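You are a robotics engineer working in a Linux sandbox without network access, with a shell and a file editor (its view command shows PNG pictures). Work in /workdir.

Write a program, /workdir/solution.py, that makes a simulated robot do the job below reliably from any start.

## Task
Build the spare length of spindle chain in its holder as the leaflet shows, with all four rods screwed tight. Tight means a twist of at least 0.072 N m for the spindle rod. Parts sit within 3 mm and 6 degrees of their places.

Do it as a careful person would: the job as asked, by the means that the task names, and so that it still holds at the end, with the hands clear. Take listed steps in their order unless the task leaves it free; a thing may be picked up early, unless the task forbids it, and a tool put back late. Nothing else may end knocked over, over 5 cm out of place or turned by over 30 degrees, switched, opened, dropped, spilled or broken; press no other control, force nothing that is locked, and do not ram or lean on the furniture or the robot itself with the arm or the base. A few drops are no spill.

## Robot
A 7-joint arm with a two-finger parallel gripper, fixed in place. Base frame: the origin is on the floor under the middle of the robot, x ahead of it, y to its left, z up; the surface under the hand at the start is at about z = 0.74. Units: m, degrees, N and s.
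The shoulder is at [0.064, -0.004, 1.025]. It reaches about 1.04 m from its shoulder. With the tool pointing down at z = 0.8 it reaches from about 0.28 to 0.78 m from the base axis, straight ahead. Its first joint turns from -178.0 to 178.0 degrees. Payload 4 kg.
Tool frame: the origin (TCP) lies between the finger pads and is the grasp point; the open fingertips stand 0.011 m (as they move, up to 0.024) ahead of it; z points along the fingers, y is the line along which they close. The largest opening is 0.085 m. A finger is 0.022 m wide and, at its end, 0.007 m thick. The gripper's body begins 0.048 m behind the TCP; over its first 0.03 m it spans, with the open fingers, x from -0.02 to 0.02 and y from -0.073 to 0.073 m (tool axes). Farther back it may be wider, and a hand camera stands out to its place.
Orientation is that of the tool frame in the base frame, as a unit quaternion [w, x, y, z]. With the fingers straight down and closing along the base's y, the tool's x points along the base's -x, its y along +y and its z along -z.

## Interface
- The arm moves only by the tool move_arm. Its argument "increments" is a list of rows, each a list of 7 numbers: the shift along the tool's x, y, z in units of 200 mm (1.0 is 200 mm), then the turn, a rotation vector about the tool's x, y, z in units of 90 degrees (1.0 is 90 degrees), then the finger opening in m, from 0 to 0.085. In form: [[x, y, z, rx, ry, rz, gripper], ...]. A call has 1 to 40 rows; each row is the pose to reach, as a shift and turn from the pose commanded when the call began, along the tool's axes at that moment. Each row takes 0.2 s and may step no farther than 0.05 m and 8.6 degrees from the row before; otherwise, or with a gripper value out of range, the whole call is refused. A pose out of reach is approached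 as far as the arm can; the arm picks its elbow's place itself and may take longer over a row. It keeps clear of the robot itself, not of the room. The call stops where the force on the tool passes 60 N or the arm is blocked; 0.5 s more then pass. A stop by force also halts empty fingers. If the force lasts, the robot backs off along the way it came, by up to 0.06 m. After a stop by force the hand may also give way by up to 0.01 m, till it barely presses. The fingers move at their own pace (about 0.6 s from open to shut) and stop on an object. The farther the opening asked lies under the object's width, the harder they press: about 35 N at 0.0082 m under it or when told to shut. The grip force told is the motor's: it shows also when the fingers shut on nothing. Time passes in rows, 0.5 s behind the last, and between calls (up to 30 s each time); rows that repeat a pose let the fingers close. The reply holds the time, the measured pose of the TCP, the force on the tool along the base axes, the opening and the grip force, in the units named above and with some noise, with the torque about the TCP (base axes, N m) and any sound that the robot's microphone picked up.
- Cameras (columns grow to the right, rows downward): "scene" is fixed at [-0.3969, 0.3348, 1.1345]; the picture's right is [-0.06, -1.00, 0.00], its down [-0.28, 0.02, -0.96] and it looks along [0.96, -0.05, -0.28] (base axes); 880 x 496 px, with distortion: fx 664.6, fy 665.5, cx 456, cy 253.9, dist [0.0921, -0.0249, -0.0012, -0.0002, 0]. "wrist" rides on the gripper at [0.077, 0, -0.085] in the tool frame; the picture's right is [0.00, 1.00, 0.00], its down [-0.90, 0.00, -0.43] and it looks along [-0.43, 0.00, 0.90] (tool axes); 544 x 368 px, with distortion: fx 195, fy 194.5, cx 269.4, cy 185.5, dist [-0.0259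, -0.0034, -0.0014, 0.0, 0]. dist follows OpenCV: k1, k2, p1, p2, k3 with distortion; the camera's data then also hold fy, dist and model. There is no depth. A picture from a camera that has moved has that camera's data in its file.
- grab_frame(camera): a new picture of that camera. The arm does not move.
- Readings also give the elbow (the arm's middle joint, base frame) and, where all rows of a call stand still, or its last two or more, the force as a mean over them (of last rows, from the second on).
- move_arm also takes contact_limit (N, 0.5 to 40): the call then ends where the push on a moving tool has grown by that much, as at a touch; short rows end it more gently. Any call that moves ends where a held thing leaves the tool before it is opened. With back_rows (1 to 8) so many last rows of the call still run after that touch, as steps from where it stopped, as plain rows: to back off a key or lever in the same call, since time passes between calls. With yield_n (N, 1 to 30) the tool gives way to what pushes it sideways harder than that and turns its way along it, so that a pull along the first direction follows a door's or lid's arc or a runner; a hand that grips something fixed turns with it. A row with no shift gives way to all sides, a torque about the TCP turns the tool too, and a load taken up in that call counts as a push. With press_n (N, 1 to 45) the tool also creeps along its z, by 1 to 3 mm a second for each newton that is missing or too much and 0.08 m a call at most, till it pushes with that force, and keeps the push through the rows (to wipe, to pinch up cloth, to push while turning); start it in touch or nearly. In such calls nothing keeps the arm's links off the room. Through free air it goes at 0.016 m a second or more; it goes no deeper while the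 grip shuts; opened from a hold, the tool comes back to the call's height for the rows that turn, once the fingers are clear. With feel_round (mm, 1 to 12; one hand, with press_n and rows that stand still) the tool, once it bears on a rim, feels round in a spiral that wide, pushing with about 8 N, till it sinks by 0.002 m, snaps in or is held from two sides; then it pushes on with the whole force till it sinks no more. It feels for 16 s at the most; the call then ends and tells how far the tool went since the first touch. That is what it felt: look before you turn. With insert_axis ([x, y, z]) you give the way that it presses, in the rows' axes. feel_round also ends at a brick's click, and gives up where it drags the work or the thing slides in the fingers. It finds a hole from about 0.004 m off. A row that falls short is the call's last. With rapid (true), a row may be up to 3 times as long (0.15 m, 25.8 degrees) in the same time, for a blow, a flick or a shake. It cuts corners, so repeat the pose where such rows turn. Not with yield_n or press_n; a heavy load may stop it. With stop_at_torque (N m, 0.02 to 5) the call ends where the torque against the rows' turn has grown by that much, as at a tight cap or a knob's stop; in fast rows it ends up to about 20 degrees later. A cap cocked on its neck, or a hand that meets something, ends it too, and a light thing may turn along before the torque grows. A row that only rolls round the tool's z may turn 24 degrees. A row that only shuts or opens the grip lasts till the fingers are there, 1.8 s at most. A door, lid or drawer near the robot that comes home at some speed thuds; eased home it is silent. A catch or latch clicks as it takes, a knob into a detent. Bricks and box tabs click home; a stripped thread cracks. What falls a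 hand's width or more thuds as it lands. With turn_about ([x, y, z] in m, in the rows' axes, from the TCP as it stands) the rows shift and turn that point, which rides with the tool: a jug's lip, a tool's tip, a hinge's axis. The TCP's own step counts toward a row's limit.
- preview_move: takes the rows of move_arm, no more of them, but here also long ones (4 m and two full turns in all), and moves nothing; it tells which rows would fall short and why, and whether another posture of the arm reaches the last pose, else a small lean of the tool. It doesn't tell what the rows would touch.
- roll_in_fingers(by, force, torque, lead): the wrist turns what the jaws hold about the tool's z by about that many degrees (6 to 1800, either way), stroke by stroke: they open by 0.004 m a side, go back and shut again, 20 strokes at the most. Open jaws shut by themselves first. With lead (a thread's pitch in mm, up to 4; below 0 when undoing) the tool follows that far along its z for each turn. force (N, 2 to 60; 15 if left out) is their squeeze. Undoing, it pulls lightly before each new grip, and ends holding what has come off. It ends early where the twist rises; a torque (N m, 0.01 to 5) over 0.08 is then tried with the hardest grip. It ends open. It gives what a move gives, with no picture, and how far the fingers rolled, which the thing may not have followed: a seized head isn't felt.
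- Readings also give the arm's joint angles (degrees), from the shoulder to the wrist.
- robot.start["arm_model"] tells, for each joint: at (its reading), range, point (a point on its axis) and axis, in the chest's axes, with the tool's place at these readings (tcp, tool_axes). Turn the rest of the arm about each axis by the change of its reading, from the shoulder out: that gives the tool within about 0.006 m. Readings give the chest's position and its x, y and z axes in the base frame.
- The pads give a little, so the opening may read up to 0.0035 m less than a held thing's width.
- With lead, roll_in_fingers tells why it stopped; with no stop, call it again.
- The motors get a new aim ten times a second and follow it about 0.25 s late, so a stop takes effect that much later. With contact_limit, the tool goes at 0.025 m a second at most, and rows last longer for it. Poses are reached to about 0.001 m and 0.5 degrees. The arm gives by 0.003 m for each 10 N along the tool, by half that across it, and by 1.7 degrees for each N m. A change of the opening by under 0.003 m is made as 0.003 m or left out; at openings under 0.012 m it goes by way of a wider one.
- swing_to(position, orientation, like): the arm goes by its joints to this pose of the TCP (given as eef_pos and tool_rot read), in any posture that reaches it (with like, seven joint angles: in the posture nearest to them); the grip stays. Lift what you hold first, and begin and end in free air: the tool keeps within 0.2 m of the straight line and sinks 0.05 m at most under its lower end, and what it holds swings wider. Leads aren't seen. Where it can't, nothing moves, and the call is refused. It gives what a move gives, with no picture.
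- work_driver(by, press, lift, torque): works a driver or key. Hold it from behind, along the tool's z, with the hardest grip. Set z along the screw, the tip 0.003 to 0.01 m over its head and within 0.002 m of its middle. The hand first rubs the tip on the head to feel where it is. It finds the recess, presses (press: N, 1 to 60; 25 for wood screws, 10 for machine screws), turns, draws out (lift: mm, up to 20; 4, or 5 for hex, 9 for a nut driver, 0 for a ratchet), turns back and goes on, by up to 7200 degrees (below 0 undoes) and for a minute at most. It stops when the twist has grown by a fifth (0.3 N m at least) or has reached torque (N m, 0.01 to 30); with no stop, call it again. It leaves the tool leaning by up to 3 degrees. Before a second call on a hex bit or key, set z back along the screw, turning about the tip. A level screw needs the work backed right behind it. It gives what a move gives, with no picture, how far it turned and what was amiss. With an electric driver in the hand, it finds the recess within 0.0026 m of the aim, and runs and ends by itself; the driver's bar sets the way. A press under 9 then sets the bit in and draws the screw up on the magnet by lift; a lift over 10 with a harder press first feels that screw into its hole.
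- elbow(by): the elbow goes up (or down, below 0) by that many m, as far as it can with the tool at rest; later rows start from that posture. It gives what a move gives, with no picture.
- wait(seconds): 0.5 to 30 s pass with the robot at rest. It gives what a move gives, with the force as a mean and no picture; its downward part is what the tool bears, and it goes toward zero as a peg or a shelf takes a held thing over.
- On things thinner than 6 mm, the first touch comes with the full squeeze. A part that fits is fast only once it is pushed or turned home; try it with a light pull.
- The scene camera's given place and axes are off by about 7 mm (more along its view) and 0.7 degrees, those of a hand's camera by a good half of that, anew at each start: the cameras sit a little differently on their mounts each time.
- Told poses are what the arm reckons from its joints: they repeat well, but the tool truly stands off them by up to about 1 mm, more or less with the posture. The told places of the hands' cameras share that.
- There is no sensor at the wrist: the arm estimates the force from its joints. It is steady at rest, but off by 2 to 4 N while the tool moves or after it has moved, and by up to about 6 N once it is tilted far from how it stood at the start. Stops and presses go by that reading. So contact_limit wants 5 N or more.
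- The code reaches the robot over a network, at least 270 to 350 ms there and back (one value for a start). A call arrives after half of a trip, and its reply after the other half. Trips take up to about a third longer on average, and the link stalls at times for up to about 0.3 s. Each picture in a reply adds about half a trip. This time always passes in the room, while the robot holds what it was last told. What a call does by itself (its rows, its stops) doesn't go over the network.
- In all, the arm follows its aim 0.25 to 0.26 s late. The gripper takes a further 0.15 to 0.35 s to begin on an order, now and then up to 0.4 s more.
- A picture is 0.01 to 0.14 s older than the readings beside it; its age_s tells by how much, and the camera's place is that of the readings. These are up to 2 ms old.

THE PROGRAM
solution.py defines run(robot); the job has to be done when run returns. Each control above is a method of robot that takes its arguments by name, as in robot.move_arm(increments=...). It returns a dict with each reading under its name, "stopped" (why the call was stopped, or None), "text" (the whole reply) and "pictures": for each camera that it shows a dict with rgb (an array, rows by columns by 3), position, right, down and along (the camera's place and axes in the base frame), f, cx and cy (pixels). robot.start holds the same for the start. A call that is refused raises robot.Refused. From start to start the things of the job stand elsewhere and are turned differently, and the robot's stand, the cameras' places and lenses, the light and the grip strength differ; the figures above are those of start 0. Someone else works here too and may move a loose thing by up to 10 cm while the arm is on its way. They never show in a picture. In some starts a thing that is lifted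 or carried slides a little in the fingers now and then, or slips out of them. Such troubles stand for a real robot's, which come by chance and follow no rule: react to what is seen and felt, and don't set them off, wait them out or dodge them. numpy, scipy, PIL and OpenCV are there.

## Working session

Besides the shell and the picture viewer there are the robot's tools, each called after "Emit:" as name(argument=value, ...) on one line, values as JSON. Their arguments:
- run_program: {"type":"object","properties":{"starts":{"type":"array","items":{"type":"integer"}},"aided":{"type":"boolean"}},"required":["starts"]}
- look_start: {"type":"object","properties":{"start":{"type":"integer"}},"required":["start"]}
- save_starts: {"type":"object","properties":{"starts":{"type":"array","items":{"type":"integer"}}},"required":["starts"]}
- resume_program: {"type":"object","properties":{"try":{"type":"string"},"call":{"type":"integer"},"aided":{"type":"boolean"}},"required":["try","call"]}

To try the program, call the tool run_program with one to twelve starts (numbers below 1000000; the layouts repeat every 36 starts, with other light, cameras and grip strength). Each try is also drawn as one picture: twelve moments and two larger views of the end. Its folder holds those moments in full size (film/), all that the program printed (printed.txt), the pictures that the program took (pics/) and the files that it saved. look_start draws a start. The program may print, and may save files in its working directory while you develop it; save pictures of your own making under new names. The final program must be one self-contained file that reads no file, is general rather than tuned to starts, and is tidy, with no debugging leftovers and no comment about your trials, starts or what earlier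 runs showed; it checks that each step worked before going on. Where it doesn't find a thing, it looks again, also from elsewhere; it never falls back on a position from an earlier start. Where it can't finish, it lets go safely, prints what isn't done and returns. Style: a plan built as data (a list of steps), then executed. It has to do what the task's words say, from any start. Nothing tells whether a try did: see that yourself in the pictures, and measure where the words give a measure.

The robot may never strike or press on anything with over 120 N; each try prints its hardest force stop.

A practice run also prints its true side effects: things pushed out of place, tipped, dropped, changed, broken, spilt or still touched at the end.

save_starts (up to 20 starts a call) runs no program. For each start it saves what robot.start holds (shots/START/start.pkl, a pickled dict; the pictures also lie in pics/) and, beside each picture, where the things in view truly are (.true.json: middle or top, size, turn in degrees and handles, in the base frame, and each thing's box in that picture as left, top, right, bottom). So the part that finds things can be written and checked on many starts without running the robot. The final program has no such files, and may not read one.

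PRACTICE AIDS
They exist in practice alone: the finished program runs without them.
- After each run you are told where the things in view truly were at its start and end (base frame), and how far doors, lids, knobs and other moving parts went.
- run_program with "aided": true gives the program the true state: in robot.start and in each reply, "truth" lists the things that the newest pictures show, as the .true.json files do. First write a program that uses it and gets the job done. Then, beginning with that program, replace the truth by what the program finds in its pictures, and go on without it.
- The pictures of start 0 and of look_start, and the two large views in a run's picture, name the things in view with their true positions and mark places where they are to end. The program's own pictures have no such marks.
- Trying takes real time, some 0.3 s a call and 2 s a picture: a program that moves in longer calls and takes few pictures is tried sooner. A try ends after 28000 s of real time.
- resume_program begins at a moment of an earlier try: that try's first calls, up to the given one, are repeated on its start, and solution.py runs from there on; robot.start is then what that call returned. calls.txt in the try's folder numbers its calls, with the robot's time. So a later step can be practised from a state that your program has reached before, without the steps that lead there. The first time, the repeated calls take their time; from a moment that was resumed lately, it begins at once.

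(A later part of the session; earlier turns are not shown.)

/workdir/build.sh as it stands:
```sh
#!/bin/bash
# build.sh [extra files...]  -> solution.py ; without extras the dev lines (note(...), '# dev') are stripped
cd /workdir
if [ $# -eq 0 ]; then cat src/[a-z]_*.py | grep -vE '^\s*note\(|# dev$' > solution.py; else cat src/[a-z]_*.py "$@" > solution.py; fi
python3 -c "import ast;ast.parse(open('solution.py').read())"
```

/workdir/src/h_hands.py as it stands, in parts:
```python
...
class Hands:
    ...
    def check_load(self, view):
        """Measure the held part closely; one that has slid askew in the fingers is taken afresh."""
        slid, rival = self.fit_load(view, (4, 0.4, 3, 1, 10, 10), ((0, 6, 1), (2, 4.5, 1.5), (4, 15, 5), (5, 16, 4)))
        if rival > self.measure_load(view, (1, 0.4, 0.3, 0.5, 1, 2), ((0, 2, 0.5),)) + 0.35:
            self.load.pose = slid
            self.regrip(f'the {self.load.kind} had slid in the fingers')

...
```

```bash
cd /workdir && cat src/i_job.py
```

```text
# ---------------------------------------------------------------- the job

@dataclass(frozen=True)
class Step:
    """Put a part on the holder's axis; in mm from the middle of the holder's top face."""
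    kind: str
    along: float
    level: float    # where the part's underside ends
    entry: float    # the top of the rails, pins or rod that it has to find
    rings: tuple    # the radii round its seat at which it is tried if it does not go in at once

    def __str__(self):
        return f'{self.kind} at {self.along:+g} mm'

    @property
    def seat(self):
        return Pose([self.along * MM, 0, self.level * MM])

    @property
    def rise(self):
        return (self.entry - self.level) * MM

    @property
    def probes(self):
        return [np.zeros(3)] + [turn(UP * angle) @ [radius * MM, 0, 0] for rank, radius in enumerate(self.rings, 1)
                                for angle in np.arange(0, 360, 60 / rank) * DEG]


PINS = (-52.5, -17.5, 17.5, 52.5)
PLAN = [
    *(Step('pin link', along, level=0, entry=8.5, rings=(0.8, 1.5)) for along in (-35, 35)),
    Step('inner link', 0, level=3, entry=31, rings=(1.5, 3)),
    *(Step('steel bush', along, level=3, entry=31, rings=(1.5, 3)) for along in (-52.5, 52.5)),
    *(Step('outer plate', along, level=20, entry=31, rings=(1.5, 3)) for along in (-35, 35)),
    *(Step('spindle rod', along, level=23, entry=31, rings=(1.5,)) for along in PINS),
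    *(Step('spindle collar', along, level=123, entry=156, rings=(2.8, 5.5)) for along in PINS),
]
ATTEMPTS = 8
HOVER = 14 * MM
HOME, PAD_GIVE = 2 * MM, 0.7 * MM
SNUG_TWIST, TIGHT_TWIST = 0.06, 0.12    # N m; the leaflet's tight is 0.072


class Job:
    """Carries the plan out, checks each step and goes on from what it finds after any trouble."""

    def __init__(self, robot):
        self.robot, self.arm = robot, Arm(robot)
        self.eyes = Eyes(robot, self.arm)
        self.bench = self.hands = None
        self.to_do, self.placed = list(PLAN), False

    # ------------------------------------------------------------ knowing the bench

    def get_bearings(self, attempt):
        self.eyes.camera.correction = np.zeros(9)
        holder, first = self.eyes.find_holder()
        far = self.eyes.survey(holder, SURVEY + WIDER_SURVEY * (attempt > 0))
        self.arm.straighten()
        near = [first] + self.eyes.circle(holder)
        holder, match = calibrate(self.eyes.camera, near, far, holder)
        if match < 0.75:
            raise Trouble('the camera could not be calibrated on the holder')
        self.bench = Bench(holder, far)
        self.bench.take_stock(near + far, kinds(self.to_do))
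        self.hands = Hands(self.arm, self.eyes, self.bench)

    def holder_in(self, views):
        """The holder's pose as these views have it, which cancels most of what arm and camera err."""
        load = self.hands.load
        hiders = self.bench.built + ([Thing(load.kind, views[0].tool @ load.pose)] if load else [])
        holder, match = fit(views, HOLDER, self.bench.holder, (1, 1, 0, 0, 0, 0.3), hiders=hiders)
        note('holder', self.bench.holder.inverse() @ holder, match)
        return holder if match > 0.5 else self.bench.holder

    def make_room(self):
        """Move to open mat any collar that the hand could hardly get at once the rods stand."""
        bench, hands = self.bench, self.hands
        later = copy(bench)
        later.built = [Thing(step.kind, bench.holder @ step.seat) for step in PLAN]
        for thing in [thing for thing in bench.loose if thing.kind == 'spindle collar']:
            now, then = (best_grasp(self.arm, each, thing) for each in (bench, later))
            if now and (not then or then.merit < min(0, now.merit - 2 * MM)):
                hands.pick(now)
                hands.put_down(thing.rest)

    # ------------------------------------------------------------ putting a part in

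    def best_seat(self, step):
        """The held part's seat, spun so that the arm reaches it with room for the hand, or None."""
        arm, load, obstacles, options = self.arm, self.hands.load, self.bench.obstacles(), []
        for spin in np.arange(0, 360, 180 if load.turns else 45):
            seat = step.seat.spun(spin * DEG)
            tool = self.bench.holder @ seat @ load.pose.inverse()
            if arm.reaches(tool) and arm.reaches(tool.raised(step.rise + HOVER)):
                room = clearance(obstacles, tool.raised(min(step.rise, 12 * MM)), arm.opening + 2 * LET_GO)
                options.append((min(room, 3 * MM) // MM, spin % 180 == 0, -abs(arm.twist(tool)), seat))
        return max(options, key=lambda option: option[:3])[3] if options else None

    def insert(self, step):
        hands = self.hands
        seat = self.best_seat(step)
        if not seat:
            hands.regrip('the arm did not reach the seat with that grasp')
        hover = (self.bench.holder @ seat @ hands.load.pose.inverse()).raised(step.rise + HOVER)
        if step.kind == 'spindle rod':
            self.catch_thread(step, seat, hover)
        else:
            hands.travel(hover)
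            view = self.eyes.look()
            hands.check_load(view)
            target = self.holder_in([view]) @ seat
            (self.lay_in_pocket if step.kind == 'pin link' else self.slip_on)(step, target)
        self.placed = True
        hands.release()

    def lay_in_pocket(self, step, target):
        """Land between the rails, then slide off the middle block or the end wall into the pocket."""
        arm, goal = self.arm, target @ self.hands.load.pose.inverse()
        outward = level(target.p - self.bench.holder.p) * MM
        self.probe(step, goal.raised(step.rise).shifted(-0.5 * outward), step.rise + 5 * MM, least=3 * MM)
        for push in (2, -2, 3):
            if arm.pose.p[2] > goal.p[2] + 1 * MM:
                aside = goal.shifted(push * outward)
                arm.move(aside.at_height(arm.pose.p[2] + 0.5 * MM), aside.raised(-1 * MM), goal.raised(-1 * MM),
                         step=0.5 * MM)
                note('slid', goal.inverse() @ self.arm.pose, self.arm.reading['ft_force'])

    def slip_on(self, step, target):
        """Lower the part on its pins as far as the fingers have room; from there it slides home."""
        arm, goal, obstacles = self.arm, target @ self.hands.load.pose.inverse(), self.bench.obstacles()
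        depth = next(depth for depth in np.arange(step.rise - 0.5 * MM, 0, -0.5 * MM)
                     if depth <= max(5 * MM, step.rise - 15 * MM)
                     or clearance(obstacles, goal.raised(step.rise - depth), arm.opening + 2 * LET_GO) > 1 * MM)
        self.probe(step, goal.raised(step.rise), depth, least=min(depth - 1.5 * MM, 6 * MM))

    def catch_thread(self, step, seat, hover):
        """Touch the pin's tip beside the rod's bore; a rod that has caught the thread sits lower."""
        arm, hands, load = self.arm, self.hands, self.hands.load
        back = -level(hover.R[:, 0])
        hands.travel(hover.shifted(back * 14 * MM))
        view = self.eyes.look()
        hands.measure_load(view, (0.3, 0.3, 0, 0.5, 3, 0), ((4, 6, 0.4),))
        tip = (self.holder_in([view]) @ seat).raised(step.rise)
        over = tip @ load.pose.inverse()
        sunk = self.touch(over.shifted(back * 5.5 * MM), 8 * MM, 8 * MM)
        if sunk > 1 * MM:
            arm.go(arm.aim.at_height(over.p[2] + 8 * MM))
            sunk = min(sunk, self.touch(over.shifted(np.cross(UP, back) * 5.5 * MM), 8 * MM, 8 * MM))
        if sunk > 5 * MM:
            raise Trouble('the rod missed its pin')
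        load.pose = arm.pose.inverse() @ (arm.pose @ load.pose).raised(sunk)
        view = self.eyes.look()
        hands.measure_load(view, (0.3, 0.3, 0, 0.5, 2, 0), ((4, 2, 0.25),))
        arm.go(arm.aim.at_height(over.p[2] - sunk + 4 * MM))
        entry = (self.holder_in([view]) @ seat @ load.pose.inverse()).raised(step.rise)
        self.probe(step, entry, 8 * MM, least=1.2 * MM, most=4.5 * MM)

    def touch(self, pose, above, below):
        """Lower the tool from above a pose to below it; how far under the pose it stops."""
        arm = self.arm
        arm.settle(pose.raised(above))
        arm.lower(arm.aim.at_height(pose.p[2] - below))
        note('touch', arm.stopped, pose.inverse() @ arm.pose)
        return pose.p[2] - arm.pose.p[2]

    def probe(self, step, entry, depth, least, most=np.inf):
        """Lower the part by depth from its entry, there and round about, until it sinks as it should."""
        for shift in step.probes:
            if least < self.touch(entry.shifted(self.bench.holder.R @ shift), 1.5 * MM, depth) < most:
                return
            self.arm.go(self.arm.aim.at_height(entry.p[2] + 4 * MM))
        raise Trouble(f'the {step.kind} did not go in')

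    # ------------------------------------------------------------ screwing a rod

    def take_rod(self, rod, grip):
        """Put the open fingers round an upright rod, with the last joint wound back."""
        arm = self.arm
        tool = min((rod.spun(spin) @ grip.tool(0) for spin in (0, np.pi)), key=lambda pose: abs(arm.twist(pose)))
        arm.grip = (grip.width + 8) * MM
        if length((arm.aim.p - tool.p)[:2]) > 30 * MM:
            self.hands.travel(tool.raised(LOOK_HEIGHT))
        arm.go(arm.aim.at_height(max(arm.aim.p[2], tool.p[2] + 12 * MM)), tool.raised(12 * MM))
        arm.settle(tool)

    def roll(self, calls, **options):
        """Turn the rod in with the fingers until the twist rises to the torque."""
        for _ in range(calls):
            self.arm.take(self.robot.roll_in_fingers(lead=1, **options))
            self.arm.grip, text = self.arm.opening, self.arm.reading['text']
            note('roll', self.arm.pose.p, self.arm.reading['joint angles'][6], [l for l in text.split('\n') if 'stop' in l or 'rolled' in l])
            if 'twist at the wrist rose' in text:
                return True
            if 'hold nothing' in text:
                raise Trouble('the rod is not between the fingers')
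        return False

    def screw(self, step):
        rod = self.bench.holder @ step.seat
        self.take_rod(rod.raised(5.5 * MM), SPIGOT)
        self.roll(4, by=1800, force=15, torque=SNUG_TWIST)
        self.take_rod(rod, SHAFT)
        if not self.roll(3, by=120, force=30, torque=TIGHT_TWIST):
            raise Trouble('the rod did not come tight')

    # ------------------------------------------------------------ checking and going on

    def press_home(self, step):
        """Press on the top of the step's part; how much too high that lies (below 0: nothing is there)."""
        arm, grip, obstacles = self.arm, PRESSES[step.kind], self.bench.obstacles()

        def ease(pose):
            roomy = clearance(obstacles, pose.raised(AMPLE), grip.width * MM) > 5 * MM
            return arm.reaches(pose), roomy, -abs(arm.twist(pose))

        tool = max((self.bench.holder @ step.seat.spun(spin) @ grip.tool(0) for spin in (0, np.pi)), key=ease)
        arm.go(arm.aim.raised(LOOK_HEIGHT))
        arm.grip = grip.width * MM
        self.hands.travel(tool.raised(step.rise + HOVER))
        excess = PAD_GIVE - self.touch(tool, step.rise + 5 * MM, 7 * MM)
        note('press', excess / MM, arm.opening)
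        arm.set_grip(arm.grip + 12 * MM)    # pressed fingers may close round a pin and would lift it
        arm.go(arm.aim.at_height(tool.p[2] + step.rise + HOVER))
        return excess

    def confirm(self, step):
        """Make sure that the part is home; one that is caught on the way is taken again."""
        excess = self.press_home(step)
        thing = Thing(step.kind, (self.bench.holder @ step.seat).raised(excess))
        if excess < -HOME:
            raise Trouble(f'the {step.kind} is not in its place')
        if excess > HOME:
            if step.kind != 'spindle rod':
                self.bench.loose.append(thing)
                self.hands.pick(self.hands.plan_grasp(thing))
                self.placed = False
            raise Trouble(f'the {step.kind} is not home')
        self.bench.built.append(thing)

    def recover(self, step, attempt):
        """Get clear; take a part that will not go in afresh, or look where the parts now are."""
        arm, hands, bench = self.arm, self.hands, self.bench
        if not hands.load:
            bench.note_mishap(step.kind, arm.pose.p)
        arm.move(arm.aim.raised(LOOK_HEIGHT))
        arm.straighten()
        if hands.load:
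            if attempt % 2 == 0 or hands.load.kind != step.kind:
                hands.put_down()
            return
        views = self.eyes.survey(bench.holder, SURVEY + WIDER_SURVEY * (attempt % 2 == 0))
        bench.take_stock(views, kinds(self.to_do))
        missing = kinds(bench.sure)[step.kind] < kinds(self.to_do)[step.kind]
        note('stock', missing, [(np.round(t.base.p, 3).tolist(), round(float(t.score), 2), int(t.lying), int(t.propped)) for t in bench.loose if t.kind == step.kind])
        self.placed = (self.placed or missing) and self.press_home(step) > -HOME
        if missing and not self.placed:
            for claim in bench.doubts(step.kind):
                if bench.settle_doubt(claim, hands.inspect(claim.middle)):
                    break
            bench.choose(views, kinds(self.to_do))
            note('stock', [(np.round(t.base.p, 3).tolist(), round(float(t.score), 2), int(t.lying), int(t.propped)) for t in bench.loose if t.kind == step.kind])

    def do(self, step, attempt):
        note('STEP', step)
        if attempt:
            self.recover(step, attempt)
        self.arm.straighten()
        if not self.placed:
            if not self.hands.load:
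                if step.kind == 'spindle rod' and attempt < 2:
                    self.make_room()
                self.hands.fetch(step.kind)
            self.insert(step)
        if step.kind == 'spindle rod':
            self.screw(step)
        self.confirm(step)
        self.to_do.remove(step)
        self.placed = False

    def get_clear(self, _attempt):
        """Set down what is still held and lift the hand off the work."""
        if self.hands and self.hands.load:
            self.arm.move(self.arm.aim.raised(LOOK_HEIGHT))
            self.hands.put_down()
        self.arm.move(self.arm.aim.raised(LOOK_HEIGHT))

    def persist(self, name, action, attempts=ATTEMPTS):
        """Try an action until it goes through; true if it did."""
        for attempt in range(attempts):
            try:
                action(attempt)
                return True
            except (Trouble, self.robot.Refused, ValueError, cv2.error) as trouble:
                print(f'{name}: {trouble}')
                if isinstance(trouble, Slip) and self.hands and self.hands.load:
                    self.bench.note_mishap(self.hands.load.kind, self.arm.pose.p)
                    self.hands.load, self.placed = None, False
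        return False


def run(robot):
    job = Job(robot)
    if job.persist('finding the holder', job.get_bearings, 3):
        for step in PLAN:
            if not job.persist(step, partial(job.do, step)):
                break
    job.persist('getting clear', job.get_clear, 2)
    print('Not done: ' + ', '.join(map(str, job.to_do)) if job.to_do else 'The chain is built and its rods are tight.')
```

```bash
cd /workdir && cat src/a_geometry.py src/b_arm.py
```

```text
"""Build the spare length of spindle chain in its holder.

The hand camera calibrates itself on the holder, finds the parts in a survey of the bench and
measures each of them again before it is gripped, in the fingers and in its place.  PLAN, near
the end of the file, lists the leaflet's steps; Job carries them out and checks each one.
Lengths are in metres and angles in radians unless a comment says otherwise.
"""
from collections import Counter
from copy import copy
from dataclasses import dataclass, replace
from functools import partial
from itertools import product

import cv2
import numpy as np
from scipy.ndimage import binary_erosion
from scipy.spatial import cKDTree
from scipy.spatial.transform import Rotation

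MM = 1e-3
DEG = np.pi / 180
UP = np.array([0.0, 0.0, 1.0])
SURFACE_GUESS = 0.74


class Trouble(Exception):
    """An attempt went wrong; the step may be tried afresh."""


class Slip(Trouble):
    """The held part has left the fingers."""


# ---------------------------------------------------------------- poses

def turn(vector):
    return cv2.Rodrigues(np.array(vector, float))[0]


def rotvec(matrix):
    return Rotation.from_matrix(matrix).as_rotvec()


def wrap(angle, period=2 * np.pi):
    return (angle + period / 2) % period - period / 2


def length(vectors):
    return np.linalg.norm(vectors, axis=-1)


def level(vector):
    """The level direction of a vector."""
    return vector * [1, 1, 0] / (length(vector[:2]) + 1e-12)


class Pose:
    """A place p with axes R (as columns)."""

    def __init__(self, p=(0, 0, 0), R=np.eye(3)):
        self.p, self.R = np.array(p, float), np.array(R, float)

    def __matmul__(self, other):
        return Pose(self.out(other.p), self.R @ other.R)

    def inverse(self):
        return Pose(-self.p @ self.R, self.R.T)

    def out(self, points):
        return np.asarray(points) @ self.R.T + self.p

    def into(self, points):
        return (np.asarray(points) - self.p) @ self.R

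    def shifted(self, shift):
        return Pose(self.p + shift, self.R)

    def raised(self, height):
        return self.shifted(UP * height)

    def at_height(self, z):
        return self.raised(z - self.p[2])

    def spun(self, angle):
        return Pose(self.p, self.R @ turn(UP * angle))

    def nudged(self, change):
        """Shifted by change[:3] and turned by change[3:6], both in the pose's own axes."""
        return self @ Pose(change[:3], turn(change[3:6]))

    @property
    def yaw(self):
        return np.arctan2(self.R[1, 0], self.R[0, 0])

    @property
    def lean(self):
        return np.arccos(min(1.0, abs(self.R[2, 2])))


def upright(p, yaw=0.0):
    return Pose(p, turn(UP * yaw))


def hand_axes(yaw, tilt=0.0):
    """Fingers down, the camera towards yaw; a tilt above 0 points the fingers that way too."""
    return turn(UP * yaw) @ np.diag([1.0, -1.0, -1.0]) @ turn([0, tilt, 0])


# ---------------------------------------------------------------- shapes

@dataclass
class Prism:
    """A rectangle (half sizes hx, hy) widened by a radius r and drawn up from z0 to z1, in mm.

    edges: 'all' where every edge shows in pictures, 'outline' where only the silhouette does,
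    'top' for the upper rim alone and '' where none can be relied on.
    """
    r: float
    z0: float
    z1: float
    x: float = 0.0
    hx: float = 0.0
    hy: float = 0.0
    edges: str = 'outline'
    hole: bool = False
    taper: float = 0.0

    def contains(self, points):
        x, y, z = np.moveaxis(points / MM, -1, 0)
        off = np.hypot(np.maximum(abs(x - self.x) - self.hx, 0), np.maximum(abs(y) - self.hy, 0))
        radius = self.r - self.taper * (z - self.z0) / (self.z1 - self.z0)
        return (off <= radius) & (z > self.z0 - 0.3 * self.hole) & (z < self.z1 + 0.3 * self.hole)

    def rim(self, z, gap):
        """Points round the prism at height z, about gap apart (mm), and their outward normals."""
        radius = self.r - self.taper * (z - self.z0) / (self.z1 - self.z0)
        half = np.array([self.hx, self.hy, 0.0])
        count = max(16, int(2 * np.pi * radius / gap)) if radius else 0
        angles = (np.arange(count) + 0.5) * 2 * np.pi / max(count, 1)
        normals = [np.stack([np.cos(angles), np.sin(angles), 0 * angles], 1)]
        cores = [np.sign(normals[0]) * half]
        for along in (0, 1):
            count = int(2 * half[along] / gap)
            run = ((np.arange(count) + 0.5) / max(count, 1) * 2 - 1) * half[along]
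            for side in (-1, 1):
                normal = np.eye(3)[1 - along] * side
                normals.append(np.tile(normal, (count, 1)))
                cores.append(normal * half + run[:, None] * np.eye(3)[along])
        normals = np.vstack(normals)
        return (np.vstack(cores) + normals * radius + [self.x, 0, z]) * MM, normals


class Shape:
    """A thing made of prisms, its origin in the middle of its underside; a black one shows no inner edges."""

    def __init__(self, *prisms, gap=1.0, black=False):
        self.prisms, self.gap, self.black = prisms, gap, black
        self.round = not any(prism.x or prism.hx for prism in prisms)
        self.cloud = np.vstack([prism.rim(z, 3.0)[0] for prism in prisms if not prism.hole
                                for z in np.linspace(prism.z0, prism.z1, 2 + int((prism.z1 - prism.z0) / 6))])

    def contains(self, points):
        inside = np.zeros(points.shape[:-1], bool)
        for prism in self.prisms:
            inside = inside & ~prism.contains(points) if prism.hole else inside | prism.contains(points)
        return inside

    def outlined(self):
        prisms = (replace(prism, edges='' if prism.hole else 'outline') for prism in self.prisms)
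        return Shape(*prisms, gap=self.gap, black=self.black)

    def edges(self, eye):
        """Points and tangents of the edges that face an eye, given in the shape's own frame."""
        points, tangents = [], []
        for prism in (prism for prism in self.prisms if prism.edges):
            outward = -1 if prism.hole else 1
            for z, end in ((prism.z1, 1), (prism.z0, -1))[:1 if prism.edges == 'top' else 2]:
                rim, normals = prism.rim(z, self.gap)
                side_shows = outward * ((eye - rim) * normals).sum(1) > 0
                end_shows = end * (eye[2] - z * MM) > 0
                keep = side_shows != end_shows if prism.edges == 'outline' else side_shows | end_shows
                points.append(rim[keep])
                tangents.append(np.cross(UP, normals[keep]))
            if prism.edges != 'top' and not (prism.hole or prism.hx):
                sight = (eye - [prism.x * MM, 0, 0]) * [1, 1, 0]
                share = min(1.0, prism.r * MM / length(sight))
                ahead = sight / length(sight)
                z = np.arange(prism.z0 + 1, prism.z1, 2 * self.gap)
                radius = prism.r - prism.taper * (z - prism.z0) / (prism.z1 - prism.z0)
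                for side in (-1, 1):
                    normal = share * ahead + side * np.sqrt(1 - share ** 2) * np.cross(UP, ahead)
                    points.append((radius[:, None] * normal + z[:, None] * UP + [prism.x, 0, 0]) * MM)
                    tangents.append(np.tile(UP, (len(z), 1)))
        return np.vstack(points), np.vstack(tangents)


HALF_PITCH = 17.5
ENDS = (-HALF_PITCH, HALF_PITCH)
HOLDER_TOP, PIN_HEIGHT, REST_HEIGHT = 12 * MM, 31 * MM, 13 * MM
ROD_FOOT_IN_RACK, RACK_HEIGHT = 5 * MM, 31 * MM
HOLDER_HALF, CHAIN_HALF = np.array([(90, 30), (66, 12)]) * MM

HOLDER = Shape(Prism(0, -12, 0, hx=89.3, hy=29.6, edges='top'),
               Prism(0, 0, 8.5, hx=66, hy=12.5, edges=''),
               Prism(0, 0.3, 5, hx=60.3, hy=7.5, edges='', hole=True),
               Prism(0, 5, 8.5, hx=67, hy=8.5, edges='', hole=True), gap=3.0)
HOLDER_BLOCK = Shape(Prism(0, -12, 0, hx=89.3, hy=29.6, edges='all'), gap=5.0)
SHAPES = {
    'holder': HOLDER,
    'pin link': Shape(Prism(7, 0, 3, hx=HALF_PITCH),
                      *(Prism(3, 3, 24, x, edges='') for x in ENDS),
                      *(Prism(3, 24, 31, x, taper=0.8, edges='top') for x in ENDS)),
    'inner link': Shape(Prism(7, 0, 3, hx=HALF_PITCH), Prism(7, 14, 17, hx=HALF_PITCH),
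                        *(Prism(6.5, 3, 14, x, edges='') for x in ENDS),
                        *(Prism(3.4, 0, 17, x, hole=True, edges='top') for x in ENDS)),
    'steel bush': Shape(Prism(6.5, 0, 17, edges='top'), Prism(3.4, 0, 17, hole=True, edges='top'), gap=0.7),
    'outer plate': Shape(Prism(7, 0, 3, hx=HALF_PITCH), *(Prism(3.4, 0, 3, x, hole=True) for x in ENDS)),
    'spindle rod': Shape(Prism(7, 0, 24), Prism(5, 24, 98), Prism(3, 98, 127), Prism(3, 127, 133, taper=1.5),
                         black=True),
    'spindle collar': Shape(Prism(10, 0, 22, edges='all'), Prism(4, 0, 22, hole=True, edges='top')),
}
LYING_SHAPES = {kind: shape.outlined() for kind, shape in SHAPES.items()}


def on_its_side(along, height, slope=0.0):
    """A fallen part's pose over the spot where it is gripped: so far along its axis, so high (mm)."""
    axes = turn([0, (90 + slope) * DEG, 0]) @ turn(UP * np.pi / 2)
    return Pose((UP * height - axes[:, 2] * along) * MM, axes)


FALLEN = {
    'pin link': on_its_side(15.5, 4.8, slope=9.7),
    'inner link': on_its_side(8.5, 7),
    'steel bush': on_its_side(8.5, 6.5),
    'outer plate': Pose(),
    'spindle rod': on_its_side(78, 5.5, slope=1.6),
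    'spindle collar': on_its_side(11, 10),
}
EITHER_END_UP = ('inner link', 'steel bush', 'spindle collar')


@dataclass(eq=False)
class Thing:
    """A part at a pose; rest is that pose as seen from base, the level frame on which it rests."""
    kind: str
    pose: Pose
    rest: Pose = Pose()
    score: float = 1.0
    propped: bool = False

    @property
    def shape(self):
        return (LYING_SHAPES if self.lying else SHAPES)[self.kind]

    @property
    def base(self):
        return self.pose @ self.rest.inverse()

    @property
    def lying(self):
        return bool(self.rest.lean > 45 * DEG)

    @property
    def fallen(self):
        return self.lying or self.propped

    @property
    def turns(self):
        """Whether a turn about the vertical changes how it looks."""
        return self.lying or not self.shape.round

    @property
    def cloud(self):
        return self.pose.out(self.shape.cloud)

    @property
    def middle(self):
        return self.pose.out(UP * self.shape.cloud[:, 2].max() / 2)


# ---------------------------------------------------------------- the hand's outline

def fingertip(opening):
    """How far the fingertips stand ahead of the TCP; they swing forward as they close."""
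    return np.sqrt(0.0575 ** 2 - (opening / 2 - 0.0055) ** 2) - 0.033


def hand_boxes(opening):
    """Boxes (lowest and highest corner, tool frame) that enclose the hand, fingers first."""
    w, t = opening / 2 / MM, fingertip(opening) / MM
    paired = [((-11, w, t - 6), (11, w + 9, t)),
              ((-11, w, t - 38), (11, w + 14, t - 6)),
              ((-19, w, t - 46), (19, w + 25, t - 38)),
              ((-19, w * 0.7, t - 62), (19, w + 39 - w / 8, t - 46)),
              ((-20, 0, -110), (20, 64 + w / 3, min(-48, t - 62)))]
    boxes = [box for (x0, y0, z0), (x1, y1, z1) in paired
             for box in (((x0, y0, z0), (x1, y1, z1)), ((x0, -y1, z0), (x1, -y0, z1)))]
    boxes += [((-40, -40, -340), (40, 40, -95)),
              ((-57, -20, -135), (-30, 20, -82)),
              ((40, -16, -135), (105, 16, -80)),
              ((30, -48, -180), (90, 48, -136))]
    return np.array(boxes, float) * MM


def lowest_points(tool, opening):
    """The heights of the lowest corner of the fingers and of the rest of the hand."""
    heights = tool.p[2] + (hand_boxes(opening) * tool.R[2]).min(1).sum(1)
    return heights[:4].min(), heights[4:].min()


# ---------------------------------------------------------------- the arm

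class Arm:
    """Moves the tool to poses of the base frame and keeps the newest reading."""

    def __init__(self, robot):
        self.robot, self.reading = robot, robot.start
        self.aim = self.pose
        self.grip = min(0.085, self.reading['opening'])
        model = robot.start['arm_model']
        points = np.array(model['point']) + robot.start['chest position']
        self.shoulder = np.array([*points[0, :2], points[1, 2]])
        self.upper_arm, self.forearm = length(points[3] - points[1]), length(points[5] - points[3])
        self.hand_length = length(points[5] - robot.start['chest position'] - model['tcp'])

    @property
    def pose(self):
        w, x, y, z = self.reading['tool_rot']
        return Pose(self.reading['eef_pos'], Rotation.from_quat([x, y, z, w]).as_matrix())

    @property
    def opening(self):
        return self.reading['opening']

    @property
    def stopped(self):
        return bool(self.reading['stopped'])

    def bearing(self, point):
        return np.arctan2(point[1] - self.shoulder[1], point[0] - self.shoulder[0])

    def twist(self, pose):
        """The hand's yaw against the arm's bearing; the last joint ends near half a turn of it."""
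        return wrap(np.arctan2(pose.R[0, 1], -pose.R[1, 1]) - self.bearing(pose.p))

    def posture(self, pose):
        """The joint angles in degrees that hold a pose with the elbow straight up."""
        wrist = pose.out([0, 0, -self.hand_length]) - self.shoulder
        upper, fore = self.upper_arm, self.forearm
        elbow = np.arccos(np.clip((wrist @ wrist - upper ** 2 - fore ** 2) / (2 * upper * fore), -1, 1))
        lift = np.arctan2(length(wrist[:2]), wrist[2]) - np.arctan2(fore * np.sin(elbow), upper + fore * np.cos(elbow))
        bearing = np.arctan2(wrist[1], wrist[0])
        hand = turn([0, -lift - elbow, 0]) @ turn(-UP * bearing) @ pose.R
        return np.array([bearing, lift, 0, elbow, -np.arctan2(hand[1, 2], hand[0, 2]),
                         np.arccos(np.clip(hand[2, 2], -1, 1)), np.arctan2(hand[2, 1], hand[2, 0])]) / DEG

    def passes(self, pose):
        """Whether the elbow allows a pose and the wrist stays well bent, so that it cannot flip."""
        _, _, _, elbow, roll, bend, _ = self.posture(pose)
        return 21 < elbow < 141 and abs(roll) < 120 and 10 + abs(roll) / 4 < bend < 110

    def reaches(self, pose):
        return self.passes(pose) and max(abs(self.twist(pose)) / DEG, abs(self.posture(pose)[6])) < 155

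    def pulled_in(self, pose):
        """The nearest pose towards or away from the base that the arm passes."""
        outward = level(pose.p - self.shoulder)
        moved = (pose.shifted(outward * shift) for shift in sorted(np.arange(-20, 20) / 100, key=abs))
        return next(filter(self.passes, moved), pose)

    def way(self, start, end, step=0.045, sweep=8.0 * DEG):
        """Poses along a straight line; the yaw goes round the way that the last joint allows."""
        joint = self.reading['joint angles'][6] * DEG
        wound = joint + wrap(self.twist(start) - joint) if start is self.aim else self.twist(start)
        swing = wrap(self.bearing(end.p) - self.bearing(start.p)) + self.twist(end) - wound
        if length(rotvec(start.R.T @ end.R)) < 1 * DEG and length(end.p - start.p) < 0.1:
            swing = 0.0
        rest = rotvec(start.R.T @ turn(-UP * swing) @ end.R)
        count = int(np.ceil(max(length(end.p - start.p) / step, np.hypot(swing, length(rest)) * 1.05 / sweep, 1)))
        return [Pose(start.p + (end.p - start.p) * share, turn(UP * swing * share) @ start.R @ turn(rest * share))
                for share in np.arange(1, count + 1) / count]

    def rows(self, poses):
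        moves = [self.aim.inverse() @ pose for pose in poses]
        return [[*map(float, move.p / 0.2), *map(float, rotvec(move.R) / (np.pi / 2)), float(self.grip)]
                for move in moves]

    def take(self, reading, aim=None):
        """Keep a reply; where the tool is not at the aim, the robot has dropped that aim too."""
        self.reading = reading
        if 'left the tool' in (reading['stopped'] or ''):
            self.aim = self.pose
            raise Slip('the part slipped out of the fingers')
        miss = aim and aim.inverse() @ self.pose
        if not miss or self.stopped or length(miss.p) > 3 * MM or length(rotvec(miss.R)) > 1.2 * DEG:
            self.aim = self.pose
        else:
            self.aim = aim.nudged(0.3 * np.r_[miss.p, rotvec(miss.R)])

    def move(self, *goals, grip=None, step=0.045, **options):
        """Go through the goals in straight lines; true if the tool got to the last one."""
        self.grip = self.grip if grip is None else grip
        poses = [self.aim]
        for goal in goals:
            poses += self.way(poses[-1], goal, step)
        poses = poses[1:]
        while poses:
            count = 40 if self.turns_little(poses[:40]) else 18
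            batch, poses = poses[:count], poses[count:]
            self.take(self.robot.move_arm(increments=self.rows(batch), **options), batch[-1])
            if self.stopped or length(self.pose.p - batch[-1].p) > 6 * MM:
                return False
        return length(rotvec(self.pose.R.T @ goals[-1].R)) < 2 * DEG

    def turns_little(self, poses):
        return all(length(rotvec(self.aim.R.T @ pose.R)) < 150 * DEG for pose in poses)

    def go(self, *goals, **options):
        if not (self.move(*goals, **options) or not self.stopped and self.nearly_at(goals[-1])
                and self.move(goals[-1], **options)):
            raise Trouble(self.reading['stopped'] or 'the arm did not get where it was sent')

    def nearly_at(self, pose):
        return length(self.pose.p - pose.p) < 15 * MM

    def settle(self, goal, within=0.3 * MM):
        """Go to a pose and correct what the readings show of a sideways miss."""
        self.go(goal)
        for _ in range(3):
            miss = (goal.p - self.pose.p) * [1, 1, 0]
            if length(miss) < within:
                break
            self.go(self.aim.shifted(0.8 * miss))

    def lower(self, goal, limit=8.0, step=2 * MM):
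        """Go slowly to a pose; true if something was touched on the way."""
        self.move(goal, step=step, contact_limit=limit)
        return self.stopped or length(self.pose.p - goal.p) > 2.5 * MM

    def set_grip(self, opening):
        self.move(self.aim, grip=min(max(opening, 0.0), 0.085))

    def rise_to(self, z):
        if self.aim.p[2] < z - 5 * MM:
            self.move(self.pulled_in(self.aim.at_height(z)))

    def straighten(self):
        """Bring an arm that has folded some odd way back to its usual posture, high over the bench."""
        joints = self.reading['joint angles']
        if abs(joints[2]) < 55 and abs(joints[4]) < 120 and joints[5] > 0:
            return
        side = upright(self.shoulder, self.bearing(self.aim.p))
        high = Pose(side.out([self.forearm, 0, self.upper_arm - self.hand_length]), hand_axes(side.yaw))
        self.rise_to(high.p[2])
        self.move(high)
        orientation = np.roll(Rotation.from_matrix(high.R).as_quat(), 1)
        self.take(self.robot.swing_to(position=high.p.tolist(), orientation=orientation.tolist(),
                                      like=self.posture(high).tolist()))
```

```bash
cd /workdir && sed -i 's/((0, 2, 0.5),)) + 0.35:/((0, 2, 0.5),)) + 0.3:/' src/h_hands.py && grep -n "rival >" src/h_hands.py && cp -r src backup/src_v9 && ./build.sh && python3 dev/lint.py; wc -l solution.py; grep -nE "note\(|# dev|open\(|pickle|np\.load|truth|imwrite|start 0|trial" solution.py; awk 'length>120' solution.py | wc -l; md5sum solution.py; cat src/c_camera.py
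```

```text
121:        if rival > self.measure_load(view, (1, 0.4, 0.3, 0.5, 1, 2), ((0, 2, 0.5),)) + 0.3:
unused def __matmul__
unused def __str__
unused in get_clear {'_attempt'}
undefined set()
1787 solution.py
618:    def misses(trial):
619:        pose = place(trial)
0
242d5801a2c5ef7802ec1359ca8c9e4a  solution.py
# ---------------------------------------------------------------- the hand camera

def sample(image, pixels):
    flat = pixels.reshape(-1, 2).astype(np.float32)
    padded = np.resize(flat, (-(-len(flat) // 1024), 1024, 2))
    values = cv2.remap(image, padded, None, cv2.INTER_LINEAR, borderMode=cv2.BORDER_REPLICATE)
    return values.reshape(-1, *image.shape[2:])[:len(flat)].reshape(pixels.shape[:-1] + image.shape[2:])


def told_pose(picture):
    u, _, v = np.linalg.svd(np.array([picture['right'], picture['down'], picture['along']]).T)
    return Pose(picture['position'], u @ v)


class Camera:
    """What is known of the hand camera: its told mount and the correction found for it.

    The correction holds a shift, a turn, a change of the focal length and one of the centre.
    """

    def __init__(self):
        self.correction = np.zeros(9)
        self.mounts = []

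    def note_mount(self, tool, picture):
        mount = tool.inverse() @ told_pose(picture)
        self.mounts.append(np.r_[mount.p, rotvec(mount.R)])

    @property
    def told_mount(self):
        return Pose().nudged(np.mean(self.mounts, 0))

    @property
    def mount(self):
        return self.told_mount.nudged(self.correction)


class View:
    """One picture of the hand camera, with the maps that the measurements use."""

    def __init__(self, picture, camera, opening):
        self.camera, self.opening, self.told = camera, opening, told_pose(picture)
        self.focal = np.array([picture['f'], picture.get('fy', picture['f'])])
        self.centre = np.array([picture['cx'], picture['cy']])
        self.dist = picture.get('dist', np.zeros(5))
        self.rgb = np.asarray(picture['rgb'])
        image = cv2.GaussianBlur(self.rgb.astype(np.float32), (0, 0), 0.6)
        red, green, blue = np.log(np.moveaxis(image, 2, 0) + 6)
        greenish = (green - red > 0.3) & (blue - green < 0.08)
        mat = np.median(image[greenish], 0) if greenish.sum() > 500 else np.array([50.0, 115.0, 90.0])
        mat_red, mat_green, mat_blue = np.log(mat + 6)
        self.bare = (np.clip(((green - red) / (mat_green - mat_red) - 0.3) / 0.45, 0, 1)
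                     * np.clip((0.3 - (blue - green) + (mat_blue - mat_green)) / 0.12, 0, 1)).astype(np.float32)
        self.light = np.log((image.mean(2) + 6) / (mat.mean() + 6)).astype(np.float32)
        self.warmth = (red - blue - 0.25 * (mat_red - mat_blue)).astype(np.float32)
        tone = np.sqrt((image + 6) / np.float32(mat.mean() + 6))
        tone = np.dstack([tone, 1.5 * (tone[..., 1] - tone[..., 0])])
        gx, gy = (cv2.Sobel(tone, cv2.CV_32F, *order, ksize=3) / 8 for order in ((1, 0), (0, 1)))
        self.slopes = np.dstack([(gx * gx).sum(2), (gx * gy).sum(2), (gy * gy).sum(2)]) / 3

    @property
    def eye(self):
        return self.told.nudged(self.camera.correction)

    @property
    def tool(self):
        return self.told @ self.camera.told_mount.inverse()

    def project(self, points):
        x, y, z = np.moveaxis(self.eye.into(points), -1, 0)
        x, y = (np.clip(value / np.maximum(z, 1e-3), -1.7, 1.7) for value in (x, y))
        k1, k2, p1, p2, k3 = self.dist
        rr = np.minimum(x * x + y * y, 3.6)
        gain = 1 + rr * (k1 + rr * (k2 + rr * k3))
        bent = np.stack([x * gain + 2 * p1 * x * y + p2 * (rr + 2 * x * x),
                         y * gain + p1 * (rr + 2 * y * y) + 2 * p2 * x * y], -1)
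        return bent * self.focal * (1 + self.camera.correction[6]) + self.centre + self.camera.correction[7:]

    def in_frame(self, pixels, border=4):
        return ((pixels > border) & (pixels < np.array(self.rgb.shape[1::-1]) - 1 - border)).all(-1)

    def past_hand(self, points, margin=0.7 * MM):
        """Whether the line of sight to each point misses the fingers and the gripper's body."""
        tool = self.tool
        start = tool.into(self.eye.p)
        ray = tool.into(points) - start
        ray = np.where(abs(ray) < 1e-9, 1e-9, ray)
        free = np.ones(points.shape[:-1], bool)
        for low, high in hand_boxes(self.opening)[:-2]:
            a, b = (low - margin - start) / ray, (high + margin - start) / ray
            free &= np.maximum(np.minimum(a, b).max(-1), 0) > np.minimum(np.maximum(a, b).min(-1), 1)
        return free

    def edge_strength(self, pixels, normals):
        xx, xy, yy = np.moveaxis(sample(self.slopes, pixels), -1, 0)
        nx, ny = normals[..., 0], normals[..., 1]
        return np.sqrt(np.maximum(xx * nx * nx + 2 * xy * nx * ny + yy * ny * ny, 0))


# ---------------------------------------------------------------- fitting shapes to edges

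CLEAR_EDGE = 0.03
SIGHT_STEPS = np.r_[0.6, 1.2, 2, 3:20:1.5, 20:60:3, 60:170:5] * MM


class Contour:
    """The edges of a shape that one view can see, and where the picture has them."""

    def __init__(self, view, shape, pose, hiders=(), above=-np.inf):
        self.view = view
        points, tangents = shape.edges(pose.into(view.eye.p))
        world = pose.out(points)
        sight = view.eye.p - world
        steps = (sight / length(sight)[:, None])[:, None] * SIGHT_STEPS[:, None]
        lines = world[:, None] + steps
        hidden = shape.contains(pose.into(lines)).any(1)
        if shape.black:
            hidden |= shape.contains(pose.into(world[:, None] - steps)).any(1)
        for thing in hiders:
            hidden |= thing.shape.contains(thing.pose.into(lines)).any(1)
        pixels = view.project(world)
        keep = ~hidden & view.past_hand(world) & view.in_frame(pixels) & (world[:, 2] > above)
        along = view.project(pose.out(points + 0.1 * MM * tangents)) - pixels
        self.points = points[keep]
        self.normals = (along[:, ::-1] * [1, -1] / (length(along)[:, None] + 1e-12))[keep]
        self.targets, self.weights = pixels[keep], np.zeros(keep.sum())

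    def pixels(self, pose):
        return self.view.project(pose.out(self.points))

    def snap(self, pose, reach):
        """Find the picture's edge for each point, at most reach pixels from where it should be."""
        if not len(self.points):
            return
        pixels, offsets = self.pixels(pose), np.arange(-reach - 0.5, reach + 0.6, 0.5)
        strength = self.view.edge_strength(pixels[:, None] + offsets[:, None] * self.normals[:, None],
                                           self.normals[:, None])
        before, here, after = strength[:, :-2], strength[:, 1:-1], strength[:, 2:]
        merit = np.sqrt(here) * np.exp(-0.7 * (offsets[1:-1] / reach) ** 2) * ((here >= before) & (here > after))
        pick = np.arange(len(pixels)), merit.argmax(1)
        near = offsets[1:-1][pick[1]]
        a, b, c = (self.view.edge_strength(pixels + (near + step)[:, None] * self.normals, self.normals)
                   for step in (-0.8, 0, 0.8))
        offset = near + 0.8 * np.clip(0.5 * (a - c) / np.minimum(a - 2 * b + c, -1e-6), -0.6, 0.6)
        self.targets = pixels + offset[:, None] * self.normals
        self.weights = np.clip(b / CLEAR_EDGE - 0.3, 0, 1) * (merit[pick] > 0)

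    def misses(self, pose):
        return ((self.pixels(pose) - self.targets) * self.normals).sum(1)


def refine(contours, place, values, spread, scale):
    """One robust least-squares step on the contours' misses, with a Gaussian prior round 0.

    place turns the values into the shape's pose; misses far over scale (pixels) count little.
    A view counts as a dozen measurements, since the errors along one edge go together.
    """
    def misses(trial):
        pose = place(trial)
        return np.concatenate([contour.misses(pose) for contour in contours])

    free = np.flatnonzero(spread)
    trust = np.concatenate([contour.weights * min(1, 12 / max(1, len(contour.weights))) for contour in contours])
    miss = misses(values)
    slope = np.stack([(misses(values + step) - miss) * 1e3 for step in np.diag(spread)[free] * 1e-3], 1)
    change = np.zeros(len(free))
    for _ in range(4):
        weight = trust / 0.25 ** 2 / (1 + ((miss + slope @ change) / scale) ** 2)
        change = -np.linalg.solve(slope.T @ (slope * weight[:, None]) + np.eye(len(free)),
                                  slope.T @ (weight * miss) + values[free] / spread[free])
    values = values.copy()
    values[free] += change * spread[free]
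    return values


def converge(contours, place, values, spread, reaches):
    for reach in reaches:
        for contour in contours:
            contour.snap(place(values), reach)
        values = refine(contours, place, values, spread, 0.3 * reach)
    return values


def agreement(contours, pose):
    """The share of the contours' points that lie on a clear edge of the pictures."""
    for contour in contours:
        contour.snap(pose, 1.5)
    hits = np.concatenate([contour.weights * (abs(contour.misses(pose)) < 0.9) for contour in contours])
    return hits.sum() / max(len(hits), 12)


def fit(views, shape, pose, spread, search=(), frame=None, **sight):
    """The pose at which a shape's edges match the pictures best, and how well they match.

    spread tells how far the pose may be off, as shifts (mm) and turns (degrees) in its own axes
    or those of frame; search lists (axis, range, step) in the same units for a coarse search first.
    """
    units, frame = np.repeat([MM, DEG], 3), frame or pose
    within = frame.inverse() @ pose

    def place(values):
        return frame.nudged(values) @ within

    def contours_at(values):
        return [Contour(view, shape, place(values), **sight) for view in views]

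    values = np.zeros(6)
    contours = contours_at(values)
    if sum(len(contour.points) for contour in contours) < 8:
        return pose, 0.0
    if search:
        axes = [axis for axis, _, _ in search]
        grid = np.stack(np.meshgrid(*(np.arange(-far, far + step / 2, step) for _, far, step in search)), -1)
        grid = grid.reshape(-1, len(axes)) * units[axes]
        merit = np.zeros(len(grid))
        for contour in (contour for contour in contours if len(contour.points)):
            pixels = contour.pixels(pose)
            slope = np.stack([contour.pixels(place(np.eye(6)[axis] * 1e-4)) - pixels for axis in axes]) * 1e4
            strength = contour.view.edge_strength(pixels + np.tensordot(grid, slope, 1), contour.normals)
            merit += np.tanh(strength / (2 * CLEAR_EDGE)).sum(1)
        merit *= 1 - 0.02 * ((grid / (np.array(spread) * units)[axes]) ** 2).sum(1)
        values[axes] = grid[merit.argmax()]
        contours = contours_at(values)
    values = converge(contours, place, values, np.array(spread) * units, (2.5, 2.0))
    contours = contours_at(values)
    values = converge(contours, place, values, np.array(spread) * units, (1.5, 1.5))
    return place(values), agreement(contours, place(values))


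def sight_holder(view, guess):
    """Where one picture puts the holder, from a guess that may be some centimetres off."""
    return fit([view], HOLDER_BLOCK, guess, (20, 20, 10, 0, 0, 6),
               search=((0, 27, 1.5), (1, 27, 1.5), (2, 16, 8), (5, 7.5, 1.5)))


def calibrate(camera, near_views, far_views, holder):
    """Fit the camera's correction and the holder's pose together; returns that pose and its match."""
    spread = np.r_[np.array([6, 6, 10]) * MM, [1 * DEG] * 3, 0.002, 0.6, 0.6,
                   np.array([30, 30, 1]) * MM, 0, 0, 10 * DEG]
    origin = holder.at_height(SURFACE_GUESS + HOLDER_TOP)

    def place(values):
        camera.correction = values[:9]
        return origin.nudged(values[9:])

    values, contours = np.zeros(15), []
    for view in near_views:
        sighted, _ = sight_holder(view, place(values))
        contours.append(Contour(view, HOLDER, sighted))
        contours[-1].snap(sighted, 1.5)
    for scale in (20, 6, 2, 1):
        values = refine(contours, place, values, spread, scale)
    all_views = near_views + far_views
    for views, reaches in ((near_views, (3, 2)), (all_views, (3, 2)), (all_views, (1.5, 1.5))):
        contours = [Contour(view, HOLDER, place(values)) for view in views]
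        values = converge(contours, place, values, spread, reaches)
    return place(values), agreement(contours, place(values))
```

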